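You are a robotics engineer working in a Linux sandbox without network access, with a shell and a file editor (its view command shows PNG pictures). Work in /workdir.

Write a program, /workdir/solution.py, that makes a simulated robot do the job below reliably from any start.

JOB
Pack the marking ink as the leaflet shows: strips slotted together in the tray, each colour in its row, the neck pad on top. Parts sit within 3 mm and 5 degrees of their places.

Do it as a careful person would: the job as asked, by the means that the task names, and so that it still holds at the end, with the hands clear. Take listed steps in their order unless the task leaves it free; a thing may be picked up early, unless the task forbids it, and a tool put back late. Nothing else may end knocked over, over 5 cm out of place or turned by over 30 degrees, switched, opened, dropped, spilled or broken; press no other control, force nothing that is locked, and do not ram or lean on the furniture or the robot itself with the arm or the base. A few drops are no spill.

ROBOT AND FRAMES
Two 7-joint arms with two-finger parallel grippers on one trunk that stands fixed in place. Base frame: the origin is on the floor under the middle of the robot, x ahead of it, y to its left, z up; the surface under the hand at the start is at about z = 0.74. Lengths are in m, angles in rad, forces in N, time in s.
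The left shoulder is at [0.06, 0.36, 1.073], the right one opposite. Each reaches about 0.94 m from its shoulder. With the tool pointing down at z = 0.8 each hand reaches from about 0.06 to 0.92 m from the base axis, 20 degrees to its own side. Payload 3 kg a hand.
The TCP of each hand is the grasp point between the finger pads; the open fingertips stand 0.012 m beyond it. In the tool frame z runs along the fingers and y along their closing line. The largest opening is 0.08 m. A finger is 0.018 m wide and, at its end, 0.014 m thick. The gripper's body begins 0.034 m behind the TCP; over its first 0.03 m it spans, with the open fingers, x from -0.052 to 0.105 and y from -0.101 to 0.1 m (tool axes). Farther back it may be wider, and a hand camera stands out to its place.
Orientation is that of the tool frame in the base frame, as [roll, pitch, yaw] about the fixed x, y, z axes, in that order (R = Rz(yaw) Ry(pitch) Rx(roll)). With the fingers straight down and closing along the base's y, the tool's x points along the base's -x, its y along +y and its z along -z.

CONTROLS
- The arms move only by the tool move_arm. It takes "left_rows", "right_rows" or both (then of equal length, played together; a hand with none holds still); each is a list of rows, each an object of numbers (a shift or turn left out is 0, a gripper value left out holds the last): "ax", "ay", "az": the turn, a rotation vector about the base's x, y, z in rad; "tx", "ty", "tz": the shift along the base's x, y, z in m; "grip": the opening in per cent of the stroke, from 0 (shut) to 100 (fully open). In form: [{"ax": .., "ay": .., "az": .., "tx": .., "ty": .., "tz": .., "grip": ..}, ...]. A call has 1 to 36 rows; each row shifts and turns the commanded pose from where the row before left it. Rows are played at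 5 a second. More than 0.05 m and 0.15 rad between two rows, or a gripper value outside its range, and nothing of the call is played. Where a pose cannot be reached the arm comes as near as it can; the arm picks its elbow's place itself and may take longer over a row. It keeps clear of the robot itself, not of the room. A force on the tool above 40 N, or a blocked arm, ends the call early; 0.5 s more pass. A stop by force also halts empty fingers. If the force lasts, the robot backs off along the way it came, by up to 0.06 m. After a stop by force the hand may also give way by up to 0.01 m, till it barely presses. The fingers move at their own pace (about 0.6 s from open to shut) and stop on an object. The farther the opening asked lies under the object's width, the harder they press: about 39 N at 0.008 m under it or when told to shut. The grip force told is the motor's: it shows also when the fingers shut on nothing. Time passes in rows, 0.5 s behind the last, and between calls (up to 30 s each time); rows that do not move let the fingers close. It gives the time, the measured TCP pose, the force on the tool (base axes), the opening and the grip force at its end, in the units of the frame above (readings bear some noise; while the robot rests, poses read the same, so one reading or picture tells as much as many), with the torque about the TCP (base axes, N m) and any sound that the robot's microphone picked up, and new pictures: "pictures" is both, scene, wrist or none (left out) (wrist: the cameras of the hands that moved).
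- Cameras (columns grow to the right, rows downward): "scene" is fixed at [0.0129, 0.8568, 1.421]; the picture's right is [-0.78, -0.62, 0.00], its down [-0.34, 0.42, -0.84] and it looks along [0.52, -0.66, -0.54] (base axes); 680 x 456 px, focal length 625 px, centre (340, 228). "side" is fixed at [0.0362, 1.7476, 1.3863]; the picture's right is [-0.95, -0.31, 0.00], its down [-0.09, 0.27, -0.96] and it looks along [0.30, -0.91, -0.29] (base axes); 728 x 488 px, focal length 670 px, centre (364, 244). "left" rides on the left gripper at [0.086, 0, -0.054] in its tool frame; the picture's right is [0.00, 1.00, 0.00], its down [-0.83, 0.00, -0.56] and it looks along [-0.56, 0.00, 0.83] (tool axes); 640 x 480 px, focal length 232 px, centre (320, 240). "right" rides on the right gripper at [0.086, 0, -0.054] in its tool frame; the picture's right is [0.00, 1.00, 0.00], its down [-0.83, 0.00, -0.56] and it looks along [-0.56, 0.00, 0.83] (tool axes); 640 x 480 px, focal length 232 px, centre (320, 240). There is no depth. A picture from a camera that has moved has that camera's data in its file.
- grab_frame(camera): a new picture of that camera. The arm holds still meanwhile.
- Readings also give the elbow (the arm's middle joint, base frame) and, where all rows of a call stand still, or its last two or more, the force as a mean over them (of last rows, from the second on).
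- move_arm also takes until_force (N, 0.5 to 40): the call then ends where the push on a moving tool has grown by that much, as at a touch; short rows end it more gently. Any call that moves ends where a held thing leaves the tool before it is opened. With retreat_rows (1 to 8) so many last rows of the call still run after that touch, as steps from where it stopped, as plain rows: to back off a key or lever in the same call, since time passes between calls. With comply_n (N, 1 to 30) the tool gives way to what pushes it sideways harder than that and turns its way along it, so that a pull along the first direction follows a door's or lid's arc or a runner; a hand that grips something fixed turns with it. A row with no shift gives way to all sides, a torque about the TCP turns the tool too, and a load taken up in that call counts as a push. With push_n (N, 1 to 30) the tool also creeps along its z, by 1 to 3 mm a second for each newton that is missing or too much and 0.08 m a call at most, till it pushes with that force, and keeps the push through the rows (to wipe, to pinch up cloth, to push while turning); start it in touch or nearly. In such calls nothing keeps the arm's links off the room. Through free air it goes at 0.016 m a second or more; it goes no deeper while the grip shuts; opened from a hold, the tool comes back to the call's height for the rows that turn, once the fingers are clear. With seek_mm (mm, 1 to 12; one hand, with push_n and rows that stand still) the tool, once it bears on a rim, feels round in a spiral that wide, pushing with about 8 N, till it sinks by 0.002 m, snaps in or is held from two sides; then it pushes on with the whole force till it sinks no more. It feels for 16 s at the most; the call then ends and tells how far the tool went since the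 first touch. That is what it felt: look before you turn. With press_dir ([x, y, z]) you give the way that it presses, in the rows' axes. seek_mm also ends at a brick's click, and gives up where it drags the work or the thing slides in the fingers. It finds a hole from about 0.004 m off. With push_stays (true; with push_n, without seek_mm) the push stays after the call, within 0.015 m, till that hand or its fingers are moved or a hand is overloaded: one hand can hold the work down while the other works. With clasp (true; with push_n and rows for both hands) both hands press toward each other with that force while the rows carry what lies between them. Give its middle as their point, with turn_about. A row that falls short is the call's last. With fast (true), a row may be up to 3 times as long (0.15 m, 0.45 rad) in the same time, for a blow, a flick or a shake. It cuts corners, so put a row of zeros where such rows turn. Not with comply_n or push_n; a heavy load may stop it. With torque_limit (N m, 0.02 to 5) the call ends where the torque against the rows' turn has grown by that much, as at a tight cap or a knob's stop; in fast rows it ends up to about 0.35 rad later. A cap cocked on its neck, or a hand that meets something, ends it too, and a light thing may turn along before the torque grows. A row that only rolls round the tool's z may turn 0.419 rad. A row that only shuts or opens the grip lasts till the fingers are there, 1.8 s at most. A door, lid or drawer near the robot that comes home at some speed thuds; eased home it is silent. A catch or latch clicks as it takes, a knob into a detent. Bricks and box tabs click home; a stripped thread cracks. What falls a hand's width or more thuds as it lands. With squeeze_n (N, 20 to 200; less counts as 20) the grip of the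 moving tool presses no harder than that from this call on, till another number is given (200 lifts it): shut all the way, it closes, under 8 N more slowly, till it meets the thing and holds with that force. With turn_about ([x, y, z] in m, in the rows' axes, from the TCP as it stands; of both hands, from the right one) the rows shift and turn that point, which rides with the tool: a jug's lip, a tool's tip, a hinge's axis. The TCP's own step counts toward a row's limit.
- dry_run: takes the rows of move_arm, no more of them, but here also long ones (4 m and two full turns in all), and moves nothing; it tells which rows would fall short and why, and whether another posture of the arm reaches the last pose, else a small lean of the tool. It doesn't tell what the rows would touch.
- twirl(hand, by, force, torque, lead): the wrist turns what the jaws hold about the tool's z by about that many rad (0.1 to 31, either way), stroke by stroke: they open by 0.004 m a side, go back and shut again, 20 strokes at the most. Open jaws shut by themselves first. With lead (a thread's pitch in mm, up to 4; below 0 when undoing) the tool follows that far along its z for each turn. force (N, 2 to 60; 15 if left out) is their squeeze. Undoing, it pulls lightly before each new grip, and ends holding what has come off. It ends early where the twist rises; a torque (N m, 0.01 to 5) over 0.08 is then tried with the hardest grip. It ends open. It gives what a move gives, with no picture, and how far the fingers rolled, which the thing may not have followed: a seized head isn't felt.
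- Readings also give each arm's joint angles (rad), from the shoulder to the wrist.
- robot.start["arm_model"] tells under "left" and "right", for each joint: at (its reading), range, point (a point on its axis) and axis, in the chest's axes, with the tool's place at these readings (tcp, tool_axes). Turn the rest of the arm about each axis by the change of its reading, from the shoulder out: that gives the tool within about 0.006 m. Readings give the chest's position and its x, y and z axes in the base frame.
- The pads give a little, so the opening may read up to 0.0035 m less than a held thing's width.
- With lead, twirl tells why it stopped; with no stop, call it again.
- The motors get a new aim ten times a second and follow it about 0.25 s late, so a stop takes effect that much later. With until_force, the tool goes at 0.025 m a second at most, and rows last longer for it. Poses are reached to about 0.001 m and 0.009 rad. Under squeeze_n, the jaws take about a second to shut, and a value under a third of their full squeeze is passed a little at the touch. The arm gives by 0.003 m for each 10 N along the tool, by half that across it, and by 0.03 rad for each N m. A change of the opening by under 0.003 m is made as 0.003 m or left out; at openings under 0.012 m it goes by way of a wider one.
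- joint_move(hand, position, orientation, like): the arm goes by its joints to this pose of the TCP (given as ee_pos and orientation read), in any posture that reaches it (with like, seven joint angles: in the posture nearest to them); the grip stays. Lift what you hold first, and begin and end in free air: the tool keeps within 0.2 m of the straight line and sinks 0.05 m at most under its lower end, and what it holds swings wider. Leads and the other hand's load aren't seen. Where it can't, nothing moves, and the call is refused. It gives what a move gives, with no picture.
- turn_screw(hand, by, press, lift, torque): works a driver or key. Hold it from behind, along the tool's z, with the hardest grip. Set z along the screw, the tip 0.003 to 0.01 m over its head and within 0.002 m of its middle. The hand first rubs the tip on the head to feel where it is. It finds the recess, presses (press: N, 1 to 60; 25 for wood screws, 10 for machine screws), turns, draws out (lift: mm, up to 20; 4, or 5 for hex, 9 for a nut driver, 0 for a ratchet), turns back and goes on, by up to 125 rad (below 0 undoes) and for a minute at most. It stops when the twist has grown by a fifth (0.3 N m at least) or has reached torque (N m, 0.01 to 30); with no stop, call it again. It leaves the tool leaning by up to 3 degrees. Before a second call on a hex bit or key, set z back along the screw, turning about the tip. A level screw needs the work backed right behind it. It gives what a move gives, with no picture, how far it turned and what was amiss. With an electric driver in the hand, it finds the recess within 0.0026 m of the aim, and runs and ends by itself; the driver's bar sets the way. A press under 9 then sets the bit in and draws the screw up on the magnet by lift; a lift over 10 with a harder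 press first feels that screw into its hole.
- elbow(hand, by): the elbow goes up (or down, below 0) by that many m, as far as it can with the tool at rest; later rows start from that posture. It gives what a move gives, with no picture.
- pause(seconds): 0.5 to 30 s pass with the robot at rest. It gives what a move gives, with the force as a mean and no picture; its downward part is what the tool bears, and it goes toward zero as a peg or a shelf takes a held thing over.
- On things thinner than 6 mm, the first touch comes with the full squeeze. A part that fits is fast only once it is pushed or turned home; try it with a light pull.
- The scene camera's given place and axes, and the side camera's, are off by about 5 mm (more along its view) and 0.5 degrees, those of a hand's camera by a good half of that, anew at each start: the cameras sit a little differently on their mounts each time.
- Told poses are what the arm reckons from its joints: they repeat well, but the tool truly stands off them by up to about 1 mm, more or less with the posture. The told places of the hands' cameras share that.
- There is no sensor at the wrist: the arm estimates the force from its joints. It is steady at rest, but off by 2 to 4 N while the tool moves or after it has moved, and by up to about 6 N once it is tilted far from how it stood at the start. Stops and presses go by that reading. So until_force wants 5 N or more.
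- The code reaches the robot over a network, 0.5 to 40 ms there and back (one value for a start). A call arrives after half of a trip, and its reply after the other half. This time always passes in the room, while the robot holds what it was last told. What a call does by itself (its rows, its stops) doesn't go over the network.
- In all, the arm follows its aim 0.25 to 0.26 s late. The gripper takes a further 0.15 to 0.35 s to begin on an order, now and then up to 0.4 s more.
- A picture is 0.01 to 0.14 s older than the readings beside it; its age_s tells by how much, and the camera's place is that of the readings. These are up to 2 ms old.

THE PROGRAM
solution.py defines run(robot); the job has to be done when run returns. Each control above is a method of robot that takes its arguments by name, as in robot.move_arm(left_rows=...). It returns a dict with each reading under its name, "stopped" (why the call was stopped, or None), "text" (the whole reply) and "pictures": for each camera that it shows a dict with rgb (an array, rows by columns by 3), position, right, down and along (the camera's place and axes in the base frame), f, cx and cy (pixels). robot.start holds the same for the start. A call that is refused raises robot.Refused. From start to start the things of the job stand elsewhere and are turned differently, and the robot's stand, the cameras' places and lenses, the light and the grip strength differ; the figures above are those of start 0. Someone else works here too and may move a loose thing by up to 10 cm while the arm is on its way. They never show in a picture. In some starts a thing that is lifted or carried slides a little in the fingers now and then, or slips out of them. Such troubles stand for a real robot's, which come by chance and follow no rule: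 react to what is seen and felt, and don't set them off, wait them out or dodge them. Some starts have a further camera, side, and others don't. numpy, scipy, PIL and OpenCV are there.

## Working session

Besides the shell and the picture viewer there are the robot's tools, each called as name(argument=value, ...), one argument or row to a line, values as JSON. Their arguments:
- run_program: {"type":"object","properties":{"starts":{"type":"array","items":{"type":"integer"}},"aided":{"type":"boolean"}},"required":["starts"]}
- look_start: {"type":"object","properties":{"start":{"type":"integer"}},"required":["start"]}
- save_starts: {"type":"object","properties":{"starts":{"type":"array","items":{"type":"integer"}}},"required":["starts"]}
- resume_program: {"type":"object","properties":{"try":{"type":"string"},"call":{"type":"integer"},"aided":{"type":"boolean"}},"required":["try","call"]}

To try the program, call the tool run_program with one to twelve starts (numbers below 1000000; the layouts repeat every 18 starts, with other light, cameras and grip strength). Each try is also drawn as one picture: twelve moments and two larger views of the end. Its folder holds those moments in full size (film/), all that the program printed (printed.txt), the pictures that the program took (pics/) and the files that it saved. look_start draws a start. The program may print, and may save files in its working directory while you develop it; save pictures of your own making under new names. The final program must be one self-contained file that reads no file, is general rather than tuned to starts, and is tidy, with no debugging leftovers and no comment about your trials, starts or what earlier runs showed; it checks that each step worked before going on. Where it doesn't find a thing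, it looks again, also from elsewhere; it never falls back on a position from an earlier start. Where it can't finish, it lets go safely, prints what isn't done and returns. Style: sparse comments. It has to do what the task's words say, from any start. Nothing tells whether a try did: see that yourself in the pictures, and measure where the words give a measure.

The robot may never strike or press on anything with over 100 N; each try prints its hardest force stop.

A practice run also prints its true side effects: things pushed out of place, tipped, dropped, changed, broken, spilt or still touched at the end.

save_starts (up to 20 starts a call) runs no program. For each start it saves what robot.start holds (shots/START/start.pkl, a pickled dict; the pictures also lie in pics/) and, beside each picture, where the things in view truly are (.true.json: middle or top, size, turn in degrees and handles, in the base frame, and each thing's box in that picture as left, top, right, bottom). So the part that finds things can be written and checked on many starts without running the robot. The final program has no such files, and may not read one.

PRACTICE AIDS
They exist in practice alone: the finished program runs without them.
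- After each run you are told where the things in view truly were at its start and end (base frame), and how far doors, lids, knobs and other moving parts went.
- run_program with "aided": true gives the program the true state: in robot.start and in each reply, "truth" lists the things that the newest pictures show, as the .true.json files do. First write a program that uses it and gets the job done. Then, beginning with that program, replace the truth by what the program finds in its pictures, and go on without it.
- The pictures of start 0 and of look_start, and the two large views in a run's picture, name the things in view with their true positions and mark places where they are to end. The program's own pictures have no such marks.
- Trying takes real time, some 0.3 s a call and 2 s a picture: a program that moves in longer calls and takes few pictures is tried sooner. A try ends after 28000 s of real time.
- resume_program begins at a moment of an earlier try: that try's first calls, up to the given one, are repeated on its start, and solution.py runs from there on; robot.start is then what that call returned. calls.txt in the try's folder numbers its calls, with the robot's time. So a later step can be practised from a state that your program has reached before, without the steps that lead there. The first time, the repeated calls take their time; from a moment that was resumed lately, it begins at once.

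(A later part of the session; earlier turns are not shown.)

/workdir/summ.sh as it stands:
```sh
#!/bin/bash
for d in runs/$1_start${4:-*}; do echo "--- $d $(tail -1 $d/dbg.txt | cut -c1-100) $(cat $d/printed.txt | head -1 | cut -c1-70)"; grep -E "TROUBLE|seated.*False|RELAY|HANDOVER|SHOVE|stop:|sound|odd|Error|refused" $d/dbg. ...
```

run_program(
  starts=[252,253,254,255,256,257,258,259,260,261],
  aided=true,
)

```text
start 252: the program ran to its end; ended at 722 s after 355 calls; force stops 0; side effects: none; picture: runs/028_start252/film.png
truly, at the start (base frame, m): bottle tray middle [0.623, 0.145, 0.775], turned 7.0 degrees; long strip middle [0.591, 0.471, 0.785], turned -93.0 degrees; long strip middle [0.631, 0.469, 0.785], turned -93.0 degrees; short strip middle [0.471, 0.478, 0.785], turned -93.0 degrees; short strip middle [0.511, 0.476, 0.785], turned -93.0 degrees; short strip middle [0.551, 0.473, 0.785], turned -93.0 degrees; black marking ink bottle middle [0.359, -0.192, 0.788], turned 108.0 degrees; black marking ink bottle middle [0.641, -0.145, 0.788], turned 147.0 degrees; black marking ink bottle middle [0.541, -0.025, 0.788], turned 42.0 degrees; blue marking ink bottle middle [0.56, -0.262, 0.788], turned 59.0 degrees; blue marking ink bottle middle [0.434, -0.04, 0.788], turned 154.0 degrees; blue marking ink bottle middle [0.755, -0.304, 0.788], turned 13.0 degrees; red marking ink bottle middle [0.347, -0.057, 0.788], turned -23.0 degrees; red marking ink bottle middle [0.818, -0.098, 0.788], turned 54.0 degrees; red marking ink bottle middle [0.562, -0.11, 0.788], turned -119.0 degrees; green marking ink bottle middle [0.69, -0.242, 0.788], turned -178.0 degrees
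truly, at the end (base frame, m): bottle tray middle [0.623, 0.147, 0.775], turned 6.0 degrees; long strip middle [0.62, 0.171, 0.777], turned -174.0 degrees; long strip middle [0.625, 0.124, 0.777], turned -174.0 degrees; short strip middle [0.575, 0.142, 0.777], turned 97.0 degrees; short strip middle [0.622, 0.147, 0.777], turned 97.0 degrees; short strip middle [0.669, 0.152, 0.777], turned 96.0 degrees; black marking ink bottle middle [0.697, 0.107, 0.792], turned 144.0 degrees; black marking ink bottle middle [0.694, 0.153, 0.792], turned 130.0 degrees; black marking ink bottle middle [0.689, 0.201, 0.792], turned 62.0 degrees; blue marking ink bottle middle [0.64, 0.198, 0.792], turned -132.0 degrees; blue marking ink bottle middle [0.653, 0.103, 0.792], turned 175.0 degrees; blue marking ink bottle middle [0.646, 0.15, 0.792], turned 57.0 degrees; red marking ink bottle middle [0.606, 0.096, 0.792], turned 6.0 degrees; red marking ink bottle middle [0.6, 0.145, 0.792], turned 83.0 degrees; red marking ink bottle middle [0.596, 0.191, 0.792], turned -91.0 degrees; green marking ink bottle middle [0.547, 0.187, 0.792], turned -135.0 degrees

start 253: the program ran to its end; ended at 1240 s after 582 calls; force stops 0; side effects: none; picture: runs/028_start253/film.png
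truly, at the start (base frame, m): bottle tray middle [0.534, 0.176, 0.775], turned 109.0 degrees; long strip middle [0.485, 0.413, 0.785], turned -99.0 degrees; long strip middle [0.524, 0.407, 0.785], turned -99.0 degrees; short strip middle [0.366, 0.432, 0.785], turned -99.0 degrees; short strip middle [0.406, 0.426, 0.785], turned -99.0 degrees; short strip middle [0.445, 0.419, 0.785], turned -99.0 degrees; black marking ink bottle middle [0.497, -0.114, 0.788], turned -147.0 degrees; black marking ink bottle middle [0.653, -0.106, 0.788], turned -15.0 degrees; black marking ink bottle middle [0.758, -0.188, 0.788], turned -43.0 degrees; blue marking ink bottle middle [0.641, -0.32, 0.788], turned -115.0 degrees; blue marking ink bottle middle [0.357, -0.202, 0.788], turned -44.0 degrees; blue marking ink bottle middle [0.508, -0.214, 0.788], turned -109.0 degrees; red marking ink bottle middle [0.251, -0.143, 0.788], turned -19.0 degrees; red marking ink bottle middle [0.496, -0.021, 0.788], turned -143.0 degrees; red marking ink bottle middle [0.346, -0.101, 0.788], turned -117.0 degrees; green marking ink bottle middle [0.569, -0.064, 0.788], turned 81.0 degrees
truly, at the end (base frame, m): bottle tray middle [0.538, 0.175, 0.775], turned 109.0 degrees; long strip middle [0.56, 0.183, 0.777], turned -71.0 degrees; long strip middle [0.515, 0.168, 0.777], turned 109.0 degrees; short strip middle [0.553, 0.131, 0.777], turned -162.0 degrees; short strip middle [0.538, 0.176, 0.777], turned -162.0 degrees; short strip middle [0.523, 0.22, 0.777], turned -162.0 degrees; black marking ink bottle middle [0.56, 0.258, 0.792], turned -114.0 degrees; black marking ink bottle middle [0.471, 0.227, 0.792], turned 3.0 degrees; black marking ink bottle middle [0.515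, 0.241, 0.792], turned -2.0 degrees; blue marking ink bottle middle [0.53, 0.197, 0.792], turned -59.0 degrees; blue marking ink bottle middle [0.576, 0.213, 0.792], turned -6.0 degrees; blue marking ink bottle middle [0.487, 0.182, 0.792], turned -61.0 degrees; red marking ink bottle middle [0.591, 0.168, 0.792], turned 22.0 degrees; red marking ink bottle middle [0.502, 0.138, 0.792], turned -118.0 degrees; red marking ink bottle middle [0.545, 0.153, 0.792], turned -99.0 degrees; green marking ink bottle middle [0.561, 0.109, 0.792], turned 92.0 degrees

start 254: the program ran to its end; ended at 1026 s after 548 calls; force stops 0; side effects: none; picture: runs/028_start254/film.png
truly, at the start (base frame, m): bottle tray middle [0.732, 0.082, 0.775], turned -87.0 degrees; long strip middle [0.775, 0.384, 0.785], turned -85.0 degrees; long strip middle [0.815, 0.387, 0.785], turned -85.0 degrees; short strip middle [0.656, 0.374, 0.785], turned -85.0 degrees; short strip middle [0.696, 0.377, 0.785], turned -85.0 degrees; short strip middle [0.736, 0.38, 0.785], turned -85.0 degrees; black marking ink bottle middle [0.466, -0.072, 0.788], turned -43.0 degrees; black marking ink bottle middle [0.763, -0.214, 0.788], turned -179.0 degrees; black marking ink bottle middle [0.476, -0.171, 0.788], turned 8.0 degrees; blue marking ink bottle middle [0.853, 0.051, 0.788], turned 23.0 degrees; blue marking ink bottle middle [0.531, 0.012, 0.788], turned -134.0 degrees; blue marking ink bottle middle [0.567, -0.246, 0.788], turned -170.0 degrees; red marking ink bottle middle [0.668, -0.091, 0.788], turned 23.0 degrees; red marking ink bottle middle [0.593, -0.121, 0.788], turned 21.0 degrees; red marking ink bottle middle [0.918, -0.154, 0.788], turned 88.0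 degrees; green marking ink bottle middle [0.665, -0.17, 0.788], turned -39.0 degrees
truly, at the end (base frame, m): bottle tray middle [0.736, 0.082, 0.775], turned -87.0 degrees; long strip middle [0.712, 0.081, 0.777], turned -87.0 degrees; long strip middle [0.759, 0.084, 0.777], turned -87.0 degrees; short strip middle [0.733, 0.129, 0.777], turned 4.0 degrees; short strip middle [0.736, 0.082, 0.777], turned 3.0 degrees; short strip middle [0.738, 0.035, 0.777], turned 3.0 degrees; black marking ink bottle middle [0.732, 0.152, 0.792], turned -17.0 degrees; black marking ink bottle middle [0.779, 0.156, 0.792], turned 12.0 degrees; black marking ink bottle middle [0.685, 0.149, 0.792], turned 41.0 degrees; blue marking ink bottle middle [0.781, 0.107, 0.792], turned 79.0 degrees; blue marking ink bottle middle [0.687, 0.103, 0.792], turned -138.0 degrees; blue marking ink bottle middle [0.734, 0.105, 0.792], turned -144.0 degrees; red marking ink bottle middle [0.737, 0.06, 0.792], turned 19.0 degrees; red marking ink bottle middle [0.691, 0.054, 0.792], turned 8.0 degrees; red marking ink bottle middle [0.784, 0.061, 0.792], turned 129.0 degrees; green marking ink bottle middle [0.739, 0.013, 0.792], turned -4.0 degrees

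start 255: the program ran to its end; ended at 432 s after 345 calls; force stops 0; side effects: ip black1 is still touched; picture: runs/028_start255/film.png
truly, at the start (base frame, m): bottle tray middle [0.747, 0.008, 0.775], turned 91.0 degrees; long strip middle [0.756, 0.256, 0.785], turned -101.0 degrees; long strip middle [0.795, 0.248, 0.785], turned -101.0 degrees; short strip middle [0.638, 0.278, 0.785], turned -101.0 degrees; short strip middle [0.677, 0.271, 0.785], turned -101.0 degrees; short strip middle [0.717, 0.263, 0.785], turned -101.0 degrees; black marking ink bottle middle [0.819, -0.318, 0.788], turned 95.0 degrees; black marking ink bottle middle [0.468, -0.314, 0.788], turned -71.0 degrees; black marking ink bottle middle [0.663, -0.312, 0.788], turned 111.0 degrees; blue marking ink bottle middle [0.754, -0.222, 0.788], turned -138.0 degrees; blue marking ink bottle middle [0.682, -0.396, 0.788], turned -55.0 degrees; blue marking ink bottle middle [0.441, -0.146, 0.788], turned 95.0 degrees; red marking ink bottle middle [0.584, -0.161, 0.788], turned 175.0 degrees; red marking ink bottle middle [0.515, -0.155, 0.788], turned 156.0 degrees; red marking ink bottle middle [0.416, -0.233, 0.788], turned 112.0 degrees; green marking ink bottle middle [0.825, -0.235, 0.788], turned 32.0 degrees
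truly, at the end (base frame, m): bottle tray middle [0.751, 0.006, 0.775], turned 92.0 degrees; long strip middle [0.775, 0.008, 0.777], turned -88.0 degrees; long strip middle [0.728, 0.006, 0.777], turned -88.0 degrees; short strip middle [0.753, -0.04, 0.777], turned -178.0 degrees; short strip middle [0.751, 0.007, 0.777], turned 2.0 degrees; short strip middle [0.749, 0.054, 0.777], turned 2.0 degrees; black marking ink bottle middle [0.747, 0.078, 0.792], turned -173.0 degrees; black marking ink bottle middle [0.589, 0.106, 0.925], turned 0.0 degrees; black marking ink bottle middle [0.702, 0.076, 0.792], turned 136.0 degrees; blue marking ink bottle middle [0.754, -0.222, 0.788], turned -138.0 degrees; blue marking ink bottle middle [0.682, -0.396, 0.788], turned -55.0 degrees; blue marking ink bottle middle [0.605, 0.126, 0.788], turned 110.0 degrees; red marking ink bottle middle [0.585, -0.161, 0.788], turned 175.0 degrees; red marking ink bottle middle [0.512, -0.159, 0.788], turned 152.0 degrees; red marking ink bottle middle [0.416, -0.233, 0.788], turned 112.0 degrees; green marking ink bottle middle [0.825, -0.235, 0.788], turned 32.0 degrees
Stopped, since there is no room for the black bottle. Not packed: 1 x black bottle, 3 x blue bottle, 3 x red bottle, 3 x green bottle, 1 x neck pad
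While clearing the hands: the black bottle can't be passed to the other hand
While clearing the hands: there is no room for the black bottle
While clearing the hands: the arm can't go to rest

start 256: the program ran to its end; ended at 639 s after 340 calls; force stops 0; side effects: none; picture: runs/028_start256/film.png
truly, at the start (base frame, m): bottle tray middle [0.557, -0.044, 0.775], turned -84.0 degrees; long strip middle [0.451, 0.238, 0.785], turned -63.0 degrees; long strip middle [0.487, 0.256, 0.785], turned -63.0 degrees; short strip middle [0.344, 0.184, 0.785], turned -63.0 degrees; short strip middle [0.379, 0.202, 0.785], turned -63.0 degrees; short strip middle [0.415, 0.22, 0.785], turned -63.0 degrees; black marking ink bottle middle [0.688, -0.032, 0.788], turned -136.0 degrees; black marking ink bottle middle [0.516, -0.275, 0.788], turned 121.0 degrees; black marking ink bottle middle [0.62, -0.207, 0.788], turned -74.0 degrees; blue marking ink bottle middle [0.68, -0.117, 0.788], turned -78.0 degrees; blue marking ink bottle middle [0.512, -0.349, 0.788], turned -15.0 degrees; blue marking ink bottle middle [0.549, -0.205, 0.788], turned 22.0 degrees; red marking ink bottle middle [0.629, -0.449, 0.788], turned -136.0 degrees; red marking ink bottle middle [0.44, -0.301, 0.788], turned -5.0 degrees; red marking ink bottle middle [0.447, -0.417, 0.788], turned 86.0 degrees; green marking ink bottle middle [0.691, -0.201, 0.788], turned -10.0 degrees
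truly, at the end (base frame, m): bottle tray middle [0.558, -0.044, 0.775], turned -83.0 degrees; long strip middle [0.535, -0.046, 0.777], turned -83.0 degrees; long strip middle [0.582, -0.041, 0.777], turned -83.0 degrees; short strip middle [0.564, -0.09, 0.777], turned 7.0 degrees; short strip middle [0.553, 0.003, 0.777], turned 7.0 degrees; short strip middle [0.559, -0.044, 0.777], turned 7.0 degrees; black marking ink bottle middle [0.597, 0.03, 0.792], turned -137.0 degrees; black marking ink bottle middle [0.504, 0.021, 0.792], turned 158.0 degrees; black marking ink bottle middle [0.549, 0.026, 0.792], turned -52.0 degrees; blue marking ink bottle middle [0.509, -0.025, 0.792], turned -49.0 degrees; blue marking ink bottle middle [0.556, -0.02, 0.792], turned 37.0 degrees; blue marking ink bottle middle [0.603, -0.015, 0.792], turned 75.0 degrees; red marking ink bottle middle [0.562, -0.067, 0.792], turned -77.0 degrees; red marking ink bottle middle [0.608, -0.063, 0.792], turned 39.0 degrees; red marking ink bottle middle [0.515, -0.073, 0.792], turned 145.0 degrees; green marking ink bottle middle [0.52, -0.119, 0.792], turned 27.0 degrees

start 257: the program ran to its end; ended at 1211 s after 618 calls; force stops 0; side effects: none; picture: runs/028_start257/film.png
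truly, at the start (base frame, m): bottle tray middle [0.676, 0.04, 0.775], turned 96.0 degrees; long strip middle [0.697, 0.312, 0.785], turned -67.0 degrees; long strip middle [0.734, 0.327, 0.785], turned -67.0 degrees; short strip middle [0.586, 0.266, 0.785], turned -67.0 degrees; short strip middle [0.623, 0.281, 0.785], turned -67.0 degrees; short strip middle [0.66, 0.296, 0.785], turned -67.0 degrees; black marking ink bottle middle [0.645, -0.133, 0.788], turned 112.0 degrees; black marking ink bottle middle [0.67, -0.319, 0.788], turned -17.0 degrees; black marking ink bottle middle [0.853, -0.301, 0.788], turned -100.0 degrees; blue marking ink bottle middle [0.755, -0.155, 0.788], turned -22.0 degrees; blue marking ink bottle middle [0.737, -0.427, 0.788], turned 49.0 degrees; blue marking ink bottle middle [0.402, -0.139, 0.788], turned 113.0 degrees; red marking ink bottle middle [0.577, -0.195, 0.788], turned -2.0 degrees; red marking ink bottle middle [0.443, -0.336, 0.788], turned -72.0 degrees; red marking ink bottle middle [0.573, -0.332, 0.788], turned -129.0 degrees; green marking ink bottle middle [0.59, -0.451, 0.788], turned -103.0 degrees
truly, at the end (base frame, m): bottle tray middle [0.678, 0.039, 0.775], turned 97.0 degrees; long strip middle [0.655, 0.036, 0.777], turned -83.0 degrees; long strip middle [0.702, 0.042, 0.777], turned -83.0 degrees; short strip middle [0.684, -0.008, 0.777], turned 7.0 degrees; short strip middle [0.673, 0.086, 0.777], turned 7.0 degrees; short strip middle [0.678, 0.039, 0.777], turned 7.0 degrees; black marking ink bottle middle [0.624, 0.103, 0.792], turned 126.0 degrees; black marking ink bottle middle [0.716, 0.114, 0.792], turned -154.0 degrees; black marking ink bottle middle [0.67, 0.109, 0.792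], turned -67.0 degrees; blue marking ink bottle middle [0.629, 0.056, 0.792], turned 15.0 degrees; blue marking ink bottle middle [0.674, 0.062, 0.792], turned 108.0 degrees; blue marking ink bottle middle [0.723, 0.067, 0.792], turned 127.0 degrees; red marking ink bottle middle [0.635, 0.008, 0.792], turned 35.0 degrees; red marking ink bottle middle [0.728, 0.02, 0.792], turned -20.0 degrees; red marking ink bottle middle [0.681, 0.015, 0.792], turned -77.0 degrees; green marking ink bottle middle [0.733, -0.026, 0.792], turned 124.0 degrees

start 258: the program ran to its end; ended at 1021 s after 524 calls; force stops 0; side effects: none; picture: runs/028_start258/film.png
truly, at the start (base frame, m): bottle tray middle [0.582, 0.04, 0.775], turned -91.0 degrees; long strip middle [0.504, 0.272, 0.785], turned -89.0 degrees; long strip middle [0.544, 0.273, 0.785], turned -89.0 degrees; short strip middle [0.384, 0.269, 0.785], turned -89.0 degrees; short strip middle [0.424, 0.27, 0.785], turned -89.0 degrees; short strip middle [0.464, 0.271, 0.785], turned -89.0 degrees; black marking ink bottle middle [0.64, -0.181, 0.788], turned 89.0 degrees; black marking ink bottle middle [0.483, -0.38, 0.788], turned -173.0 degrees; black marking ink bottle middle [0.389, -0.125, 0.788], turned 103.0 degrees; blue marking ink bottle middle [0.499, -0.153, 0.788], turned -124.0 degrees; blue marking ink bottle middle [0.7, -0.249, 0.788], turned 74.0 degrees; blue marking ink bottle middle [0.435, -0.304, 0.788], turned -86.0 degrees; red marking ink bottle middle [0.573, -0.241, 0.788], turned -36.0 degrees; red marking ink bottle middle [0.737, 0.084, 0.788], turned 30.0 degrees; red marking ink bottle middle [0.687, -0.443, 0.788], turned -172.0 degrees;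 green marking ink bottle middle [0.37, -0.269, 0.788], turned 157.0 degrees
truly, at the end (base frame, m): bottle tray middle [0.584, 0.038, 0.775], turned -91.0 degrees; long strip middle [0.561, 0.038, 0.777], turned -91.0 degrees; long strip middle [0.608, 0.037, 0.777], turned -91.0 degrees; short strip middle [0.584, -0.009, 0.777], turned 178.0 degrees; short strip middle [0.586, 0.084, 0.777], turned -1.0 degrees; short strip middle [0.584, 0.037, 0.777], turned 179.0 degrees; black marking ink bottle middle [0.539, 0.11, 0.792], turned 118.0 degrees; black marking ink bottle middle [0.632, 0.108, 0.792], turned -137.0 degrees; black marking ink bottle middle [0.586, 0.11, 0.792], turned 110.0 degrees; blue marking ink bottle middle [0.631, 0.06, 0.792], turned -103.0 degrees; blue marking ink bottle middle [0.585, 0.061, 0.792], turned 111.0 degrees; blue marking ink bottle middle [0.538, 0.061, 0.792], turned -50.0 degrees; red marking ink bottle middle [0.584, 0.015, 0.792], turned -6.0 degrees; red marking ink bottle middle [0.63, 0.015, 0.792], turned 6.0 degrees; red marking ink bottle middle [0.537, 0.015, 0.792], turned -121.0 degrees; green marking ink bottle middle [0.37, -0.269, 0.788], turned 157.0 degrees
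Stopped, since the arm fell short. Not packed: 3 x green bottle, 1 x neck pad

start 259: the program ran to its end; ended at 958 s after 487 calls; force stops 0; side effects: none; picture: runs/028_start259/film.png
truly, at the start (base frame, m): bottle tray middle [0.586, 0.184, 0.775], turned 43.0 degrees; long strip middle [0.563, 0.423, 0.785], turned -83.0 degrees; long strip middle [0.603, 0.427, 0.785], turned -83.0 degrees; short strip middle [0.444, 0.409, 0.785], turned -83.0 degrees; short strip middle [0.484, 0.413, 0.785], turned -83.0 degrees; short strip middle [0.523, 0.418, 0.785], turned -83.0 degrees; black marking ink bottle middle [0.752, -0.054, 0.788], turned -125.0 degrees; black marking ink bottle middle [0.806, -0.169, 0.788], turned 95.0 degrees; black marking ink bottle middle [0.719, -0.148, 0.788], turned -157.0 degrees; blue marking ink bottle middle [0.641, 0.011, 0.788], turned 89.0 degrees; blue marking ink bottle middle [0.459, -0.027, 0.788], turned 109.0 degrees; blue marking ink bottle middle [0.337, -0.133, 0.788], turned -144.0 degrees; red marking ink bottle middle [0.626, -0.289, 0.788], turned -174.0 degrees; red marking ink bottle middle [0.56, -0.101, 0.788], turned -87.0 degrees; red marking ink bottle middle [0.46, -0.141, 0.788], turned 165.0 degrees; green marking ink bottle middle [0.581, 0.001, 0.788], turned 94.0 degrees
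truly, at the end (base frame, m): bottle tray middle [0.585, 0.186, 0.775], turned 43.0 degrees; long strip middle [0.601, 0.168, 0.777], turned 43.0 degrees; long strip middle [0.569, 0.203, 0.777], turned 43.0 degrees; short strip middle [0.62, 0.218, 0.777], turned -47.0 degrees; short strip middle [0.585, 0.186, 0.777], turned -47.0 degrees; short strip middle [0.551, 0.153, 0.777], turned -47.0 degrees; black marking ink bottle middle [0.606, 0.268, 0.792], turned -135.0 degrees; black marking ink bottle middle [0.67, 0.2, 0.792], turned 145.0 degrees; black marking ink bottle middle [0.638, 0.232, 0.792], turned -116.0 degrees; blue marking ink bottle middle [0.603, 0.202, 0.792], turned 116.0 degrees; blue marking ink bottle middle [0.57, 0.236, 0.792], turned 152.0 degrees; blue marking ink bottle middle [0.635, 0.167, 0.792], turned 35.0 degrees; red marking ink bottle middle [0.6, 0.135, 0.792], turned 51.0 degrees; red marking ink bottle middle [0.568, 0.169, 0.792], turned -44.0 degrees; red marking ink bottle middle [0.537, 0.205, 0.792], turned -145.0 degrees; green marking ink bottle middle [0.534, 0.138, 0.792], turned 144.0 degrees

start 260: the program ran to its end; ended at 854 s after 438 calls; force stops 0; side effects: none; picture: runs/028_start260/film.png
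truly, at the start (base frame, m): bottle tray middle [0.559, 0.04, 0.775], turned -84.0 degrees; long strip middle [0.45, 0.26, 0.785], turned -85.0 degrees; long strip middle [0.49, 0.264, 0.785], turned -85.0 degrees; short strip middle [0.33, 0.249, 0.785], turned -85.0 degrees; short strip middle [0.37, 0.253, 0.785], turned -85.0 degrees; short strip middle [0.41, 0.256, 0.785], turned -85.0 degrees; black marking ink bottle middle [0.69, -0.083, 0.788], turned 157.0 degrees; black marking ink bottle middle [0.386, -0.1, 0.788], turned 170.0 degrees; black marking ink bottle middle [0.819, -0.193, 0.788], turned -3.0 degrees; blue marking ink bottle middle [0.574, -0.402, 0.788], turned -81.0 degrees; blue marking ink bottle middle [0.539, -0.179, 0.788], turned -70.0 degrees; blue marking ink bottle middle [0.42, -0.253, 0.788], turned 165.0 degrees; red marking ink bottle middle [0.537, -0.102, 0.788], turned -180.0 degrees; red marking ink bottle middle [0.624, -0.11, 0.788], turned 8.0 degrees; red marking ink bottle middle [0.464, -0.148, 0.788], turned 164.0 degrees; green marking ink bottle middle [0.741, -0.176, 0.788], turned 120.0 degrees
truly, at the end (base frame, m): bottle tray middle [0.564, 0.04, 0.775], turned -83.0 degrees; long strip middle [0.54, 0.037, 0.777], turned -83.0 degrees; long strip middle [0.587, 0.043, 0.777], turned -83.0 degrees; short strip middle [0.564, 0.041, 0.777], turned -173.0 degrees; short strip middle [0.569, -0.006, 0.777], turned -173.0 degrees; short strip middle [0.558, 0.087, 0.777], turned 7.0 degrees; black marking ink bottle middle [0.556, 0.11, 0.792], turned 179.0 degrees; black marking ink bottle middle [0.511, 0.105, 0.792], turned -167.0 degrees; black marking ink bottle middle [0.602, 0.114, 0.792], turned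 20.0 degrees; blue marking ink bottle middle [0.608, 0.068, 0.792], turned -23.0 degrees; blue marking ink bottle middle [0.562, 0.062, 0.792], turned -41.0 degrees; blue marking ink bottle middle [0.515, 0.056, 0.792], turned -158.0 degrees; red marking ink bottle middle [0.613, 0.022, 0.792], turned -173.0 degrees; red marking ink bottle middle [0.52, 0.01, 0.792], turned 37.0 degrees; red marking ink bottle middle [0.566, 0.016, 0.792], turned -174.0 degrees; green marking ink bottle middle [0.525, -0.036, 0.792], turned 157.0 degrees

start 261: the program ran to its end; ended at 415 s after 227 calls; force stops 0; side effects: none; picture: runs/028_start261/film.png
truly, at the start (base frame, m): bottle tray middle [0.541, 0.07, 0.775], turned -9.0 degrees; long strip middle [0.528, 0.344, 0.785], turned -67.0 degrees; long strip middle [0.565, 0.359, 0.785], turned -67.0 degrees; short strip middle [0.418, 0.297, 0.785], turned -67.0 degrees; short strip middle [0.455, 0.313, 0.785], turned -67.0 degrees; short strip middle [0.491, 0.328, 0.785], turned -67.0 degrees; black marking ink bottle middle [0.48, -0.226, 0.788], turned -102.0 degrees; black marking ink bottle middle [0.588, -0.361, 0.788], turned 133.0 degrees; black marking ink bottle middle [0.564, -0.103, 0.788], turned 105.0 degrees; blue marking ink bottle middle [0.685, -0.26, 0.788], turned -171.0 degrees; blue marking ink bottle middle [0.263, -0.085, 0.788], turned 174.0 degrees; blue marking ink bottle middle [0.298, -0.22, 0.788], turned -37.0 degrees; red marking ink bottle middle [0.397, -0.245, 0.788], turned -108.0 degrees; red marking ink bottle middle [0.665, -0.123, 0.788], turned 106.0 degrees; red marking ink bottle middle [0.487, -0.377, 0.788], turned -146.0 degrees; green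 marking ink bottle middle [0.426, -0.135, 0.788], turned 167.0 degrees
truly, at the end (base frame, m): bottle tray middle [0.544, 0.07, 0.775], turned -9.0 degrees; long strip middle [0.548, 0.093, 0.777], turned -9.0 degrees; long strip middle [0.541, 0.047, 0.777], turned -9.0 degrees; short strip middle [0.372, 0.306, 0.749], turned -62.0 degrees; short strip middle [0.498, 0.077, 0.777], turned -99.0 degrees; short strip middle [0.545, 0.07, 0.777], turned -99.0 degrees; black marking ink bottle middle [0.48, -0.226, 0.788], turned -102.0 degrees; black marking ink bottle middle [0.588, -0.361, 0.788], turned 133.0 degrees; black marking ink bottle middle [0.564, -0.103, 0.788], turned 105.0 degrees; blue marking ink bottle middle [0.685, -0.26, 0.788], turned -171.0 degrees; blue marking ink bottle middle [0.263, -0.085, 0.788], turned 174.0 degrees; blue marking ink bottle middle [0.298, -0.22, 0.788], turned -37.0 degrees; red marking ink bottle middle [0.397, -0.245, 0.788], turned -108.0 degrees; red marking ink bottle middle [0.665, -0.123, 0.788], turned 106.0 degrees; red marking ink bottle middle [0.487, -0.377, 0.788], turned -146.0 degrees; green marking ink bottle middle [0.426, -0.135, 0.788], turned 167.0 degrees
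Stopped, since there is no clear way. Not packed: 1 x short strip, 3 x black bottle, 3 x blue bottle, 3 x red bottle, 3 x green bottle, 1 x neck pad
While clearing the hands: there is no clear way
```

```bash
cd /workdir && for s in 255 258 261; do ./summ.sh 028 140 100 $s | grep -v "stop:" | awk '{k=$0; gsub(/[0-9.]+/,"",k); if(k!=p) print; p=k}' | tail -17; done
```

```text
105 190s [short [0.635 0.276 0.796] -102.0 10] seen sho0.635,0.276!z0.797,t10,h-111
FORCED DROP 122 black bottle 4 13
150 286s [black [0.526 -0.12 0.76] -115.0 90] seen bla0.526,-0.121!z0.760,t90,h156
184 365s RELAY 0.4400,0.2000,0.7400,180.0
184 365s make_room RELAY room for bla0.526,-0.121!z0.760,t90,h156
195 386s RELAY 0.6050,0.1250,0.7400,45.0
195 386s make_room RELAY room for bla0.526,-0.121!z0.760,t90,h156
!! 203 412.0 put the arm fell short
   refused joint_move it found no way there; nothing moved
!! 207 414.8 settle the arm cant go to rest
   refused joint_move it found no way there; nothing moved
!! 211 417.4 settle the arm cant go to rest
!! 251 417.4 lay_down there is no room for the black bottle
!! 303 417.4 hand_over the black bottle cant be passed to the other hand
!! 343 417.4 lay_down there is no room for the black bottle
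   refused joint_move it found no way there; nothing moved
!! 345 431.7 settle the arm cant go to rest
179 336s HO left s0.11 c0.80 h60 cost 3.0 true [0.9 0.0 -1.0] tilt 93
193 356s HO right s0.21 c0.48 h172 cost 0.0 true [-0.7 0.1 2.6] tilt 41
FORCED DROP 305 red bottle 0 5
311 586s [] seen 
FORCED DROP 347 green bottle 0 7
375 684s [] seen gre0.365,-0.119!z0.760,t90,h138
!! 378 699.8 step the arm fell short
404 748s [] seen gre0.365,-0.119!z0.761,t90,h138
!! 407 765.2 step the arm fell short
433 809s [] seen gre0.365,-0.119!z0.761,t90,h138
!! 436 825.1 step the arm fell short
462 875s [] seen gre0.365,-0.119!z0.761,t90,h138
!! 465 891.0 step the arm fell short
491 936s [] seen gre0.365,-0.119!z0.761,t90,h138
!! 494 951.6 step the arm fell short
520 1001s [] seen gre0.365,-0.119!z0.761,t90,h138
!! 523 1016.7 step the arm fell short
--- runs/028_start261 END 227 414.9 Stopped, since there is no clear way. Not packed: 1 x short strip, 3 x
FORCED DROP 33 long strip 6 11
61 112s [] seen lon0.511,0.177!z0.773,t0,h-145
FORCED DROP 88 short strip 1 4
116 225s [short [0.387 0.283 0.763] -67.0 132] seen sho0.389,0.283!z0.763,t132,h-157
205 398s wipe SHOVE way [-15.3 37.0 -0.0]
!! 206 399.3 survey there is no clear way
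```

```bash
cd /workdir && wc -l src/*.py && cat src/d_hand.py
```

```text
   108 src/a_geom.py
   252 src/b_things.py
   346 src/c_see.py
   224 src/d_hand.py
   251 src/e_job.py
   617 src/f_job.py
   175 src/z_debug.py
  1973 total
# ---------------------------------------------------------------- the hands

def hand_boxes(opening):
    """Middles and half sizes of boxes round the hand in the tool frame: its body, the jaws' gap and the fingers."""
    boxes = [((-.052, -.101, -.064), (.105, .101, -.034)), ((-.07, -.11, -.3), (.12, .11, -.064)),
             ((-.009, -opening / 2, -.034), (.009, opening / 2, .007))]
    for side in (-1, 1):
        for thick, back, tip in ((.014, -.012, .012), (.02, -.024, -.012), (.03, -.034, -.024)):
            boxes.append(((-.009, side * opening / 2, back), (.009, side * (opening / 2 + thick), tip)))
    boxes = np.array(boxes)
    return boxes.mean(1), abs(boxes[:, 1] - boxes[:, 0]) / 2


def clearance(T, opening, points):
    """Least distance between the hand at T and the points or the table, up to 0.03."""
    middle, half = hand_boxes(opening)
    least = np.min(apply(T, middle)[:, 2] - half @ abs(T[2, :3])) - TABLE
    points = (points - T[:3, 3]) @ T[:3, :3]
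    points = points[np.all(abs(points - (.025, 0, -.14)) < (.13, .145, .19), 1)]
    least = min(least, .03)
    if len(points):
        out = abs(points - middle[:, None]) - half[:, None]
        least = min(least, np.min(np.linalg.norm(np.maximum(out, 0), axis=2) + np.minimum(out.max(2), 0)))
    return least


def hand_points(opening):
    middle, half = hand_boxes(opening)
    return np.vstack([m + grid(*(np.linspace(-a, a, int(a / .012) + 2) for a in h)) for m, h in zip(middle, half)])


def room_for(first, second, gap=.012):
    """Whether two hands can hold one thing by these grasps."""
    return first.T[:3, 2] @ second.T[:3, 2] > -.6 and all(
        clearance(moved(a.T, dz=2), a.wide, apply(moved(b.T, dz=2), hand_points(b.wide))) > gap
        for a, b in ((first, second), (second, first)))


class Hand:
    def __init__(self, robot, name):
        self.robot, self.name = robot, name
        self.side = 1 if name == "left" else -1
        self.shoulder = np.array([.06, .36 * self.side, 1.073])
        self.rest = tool((.33, .5 * self.side, 1.12))
        self.mount = Mount()
        self.reply = robot.start
        self.aim = self.T
        self.load = self.grasp = None
        self.shunned = []

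    @property
    def T(self):
        T = frame(self.reply[self.name + "_ee_pos"])
        T[:3, :3] = Rotation.from_euler("xyz", self.reply[self.name + "_orientation"]).as_matrix()
        return T

    @property
    def opening(self):
        return self.reply[self.name + "_grip_width"]

    @property
    def holding(self):
        return self.load is not None and max(self.grasp.width - .0035, .001) < self.opening < self.grasp.width + .002

    @property
    def bulk(self):
        load = [apply(inverse(self.grasp.T), self.load.bulk)] if self.load else []
        return apply(self.aim, np.vstack([hand_points(self.opening)] + load))

    def bearing(self, position):
        return np.arctan2(position[1] - self.shoulder[1], position[0] - self.shoulder[0])

    def coordinates(self, T):
        """The inverse of posed, with the yaw unwrapped about the middle of the last joint's range."""
        tilt = unit(np.cross((0, 0, -1), T[:3, 2])) * np.arccos(np.clip(-T[2, 2], -1, 1))
        middle = self.bearing(T[:3, 3]) - self.side * np.pi / 4
        return np.r_[T[:3, 3], tilt[:2], middle + wrap(heading(frame(turn=-tilt) @ T @ DOWN) - middle)]

    def wrist(self, T):
        """The way from the shoulder to the wrist's centre."""
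        z = T[:3, 2]
        out = T[:3, 3] - .207 * z - self.shoulder
        across = out - (out @ z) * z
        return out - .088 * across / max(np.linalg.norm(across), 1e-6)

    def stretch(self, T):
        return np.linalg.norm(self.wrist(T))

    def bend(self, T):
        """The angle by which the fingers point lower than the forearm, with the elbow up."""
        (x, y, z), stretch = self.wrist(T), self.stretch(T)
        forearm = np.arcsin(z / stretch) - np.arccos(min((.0476 + stretch ** 2) / (.7856 * stretch), 1)) - .21
        return wrap(forearm - np.arctan2(T[2, 2], T[:2, 2] @ (x, y) / np.hypot(x, y)))

    def strain(self, T):
        """How awkward the pose is for the arm; inf if it is out of reach. Poses that led to trouble count extra."""
        stretch = self.stretch(T)
        turn = wrap(heading(T @ DOWN) - self.bearing(T[:3, 3]) + self.side * np.pi / 4)
        if stretch > .711 or abs(turn) > 2.65 or T[2, 2] > -.17:
            return np.inf
        tried = sum(np.hypot(*(T - S)[:2, 3]) < .07 and abs(T - S)[:3, :3].max() < .3 for S in self.shunned)
        return (1.5 * ramp(stretch, .66, .711) ** 2 + ramp(stretch, .27, .17) + ramp(abs(turn), 2.1, 2.65)
                + 3 * ramp(self.bend(T), -.25, -.55) + .08 * abs(turn - self.side * np.pi / 4) + 4 * abs(T[2, 1])
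                + .5 * max(tried - 1, 0))

    def between(self, A, B, shift=.04, turn=.13):
        a, b = self.coordinates(A), self.coordinates(B)
        count = int(max(np.linalg.norm((b - a)[:3]) / shift, np.linalg.norm((b - a)[3:]) * 1.2 / turn)) + 1
        return [posed(c) for c in np.linspace(a, b, count + 1)[1:]]

    @staticmethod
    def rows(poses):
        keys = ("tx", "ty", "tz", "ax", "ay", "az")
        return [dict(zip(keys, map(float, np.r_[B[:3, 3] - A[:3, 3], twist(B @ inverse(A))[3:]])))
                for A, B in zip(poses, poses[1:])]

    def reaches(self, goals):
        poses = [self.aim]
        for goal in goals:
            poses += self.between(poses[-1], goal, .4, .8)
        try:
            return "every row is in reach" in self.robot.dry_run(**{self.name + "_rows": self.rows(poses)})["text"]
        except self.robot.Refused:
            return False

    def send(self, rows, **options):
        try:
            self.reply = self.robot.move_arm(**{self.name + "_rows": rows}, **options)
        except self.robot.Refused as refusal:
            raise Trouble(f"a move was refused ({refusal})") from None

    def is_at(self, goal):
        off = twist(inverse(goal) @ self.T)
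        return np.linalg.norm(off[:3]) < .004 and np.linalg.norm(off[3:]) < .03

    def go(self, *goals, opening=None, look=False, exact=True):
        """Move through free air, halting for a row at each goal."""
        poses = [self.aim]
        for goal in goals:
            poses += self.between(poses[-1], goal) + [goal]
        rows = self.rows(poses)
        if opening is not None:
            rows[max(len(rows) - 5, 0)]["grip"] = opening / .0008
        for first in range(0, len(rows), 36):
            last = look and first + 36 >= len(rows)
            self.send(rows[first:first + 36], **({"pictures": "wrist"} if last else {}))
            if self.reply["stopped"]:
                self.aim = self.T
                raise Trouble(self.reply["stopped"])
        if self.is_at(goals[-1]):
            off = .7 * twist(inverse(goals[-1]) @ self.T)
            self.aim = goals[-1] @ frame(off[:3], off[3:])
        else:
            self.aim = self.T
            if exact:
                raise Trouble("the arm fell short")
        return self.view() if look else None

    def settle(self):
        """Go to rest in the first posture, if the joints have wound up on the way there."""
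        joints = self.name + "_joint angles"
        if not self.is_at(self.rest) or not self.load and max(map(abs, self.reply[joints][0:5:4])) > 1.5:
            with contextlib.suppress(self.robot.Refused):
                self.reply = self.robot.joint_move(
                    hand=self.name, position=self.rest[:3, 3].tolist(), like=self.robot.start[joints],
                    orientation=Rotation.from_matrix(self.rest[:3, :3]).as_euler("xyz").tolist())
                self.aim = self.T
        if apart(self.aim, self.rest) > .05:
            raise Trouble("the arm can't go to rest")

    def feel(self, goal, force=8, look=False):
        """Move straight and slowly till something is touched; gives the distance that was left."""
        start, way = self.aim[:3, 3], goal[:3, 3] - self.aim[:3, 3]
        rows = self.rows([self.aim] + self.between(self.aim, goal) + [goal])
        self.send(rows, until_force=force, **({"pictures": "wrist"} if look else {}))
        if not self.reply["stopped"] and apart(goal, self.T) < .008:
            self.aim = goal
            return 0.0
        if "row's line" not in (self.reply["stopped"] or ""):
            self.aim = self.T
            raise Trouble(self.reply["stopped"] or "the arm fell short")
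        left = way * (1 - (self.T[:3, 3] - start) @ way / (way @ way))
        self.aim = moved(goal, *-left)
        return np.linalg.norm(left)

    def push(self, start, way):
        """Come down beside a thing and push it along that way."""
        self.go(moved(start, dz=.04))
        if self.feel(start) == 0:
            self.feel(moved(start, *way))
            self.go(moved(self.aim, *-.005 * unit(way)))

    def wipe(self, touch, way):
        """Come down on what lies at about this pose and draw it along that way under a light push."""
        self.go(moved(touch, dz=.025))
        self.feel(moved(touch, dz=-.012), force=6)
        self.send(self.rows([self.aim] + self.between(self.aim, moved(self.aim, *way), .008)), push_n=7)
        self.aim = self.T

    def grip(self, opening, **options):
        self.send([{"grip": opening / .0008}], **options)

    def seize(self, thing, grasp, pose):
        """Close the fingers, which stand at about this pose of the grasp; a card's edges get the least squeeze."""
        self.grip(0, squeeze_n=20 if grasp.use == "lift" else 200)
        off = twist(inverse(pose) @ self.T) * (1, 0, 1, 0, 1, 0)
        self.load, self.grasp = thing, grasp._replace(T=grasp.T @ frame(off[:3], off[3:]))
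        if not self.holding:
            self.load = None
            raise Trouble(f"the fingers did not close on the {thing.name}")

    def view(self):
        pictures = self.reply.get("pictures") or {}
        if self.name not in pictures or self.reply is self.robot.start:
            pictures = self.robot.grab_frame(camera=self.name)["pictures"]
        return View(pictures[self.name], self.mount, self.T, self.opening)

    def unmasked(self, view):
        """The view without what the load hides."""
        if not self.load:
            return view
        return view.behind([apply(view.tool @ inverse(self.grasp.T), part) for part in self.load.parts])
```

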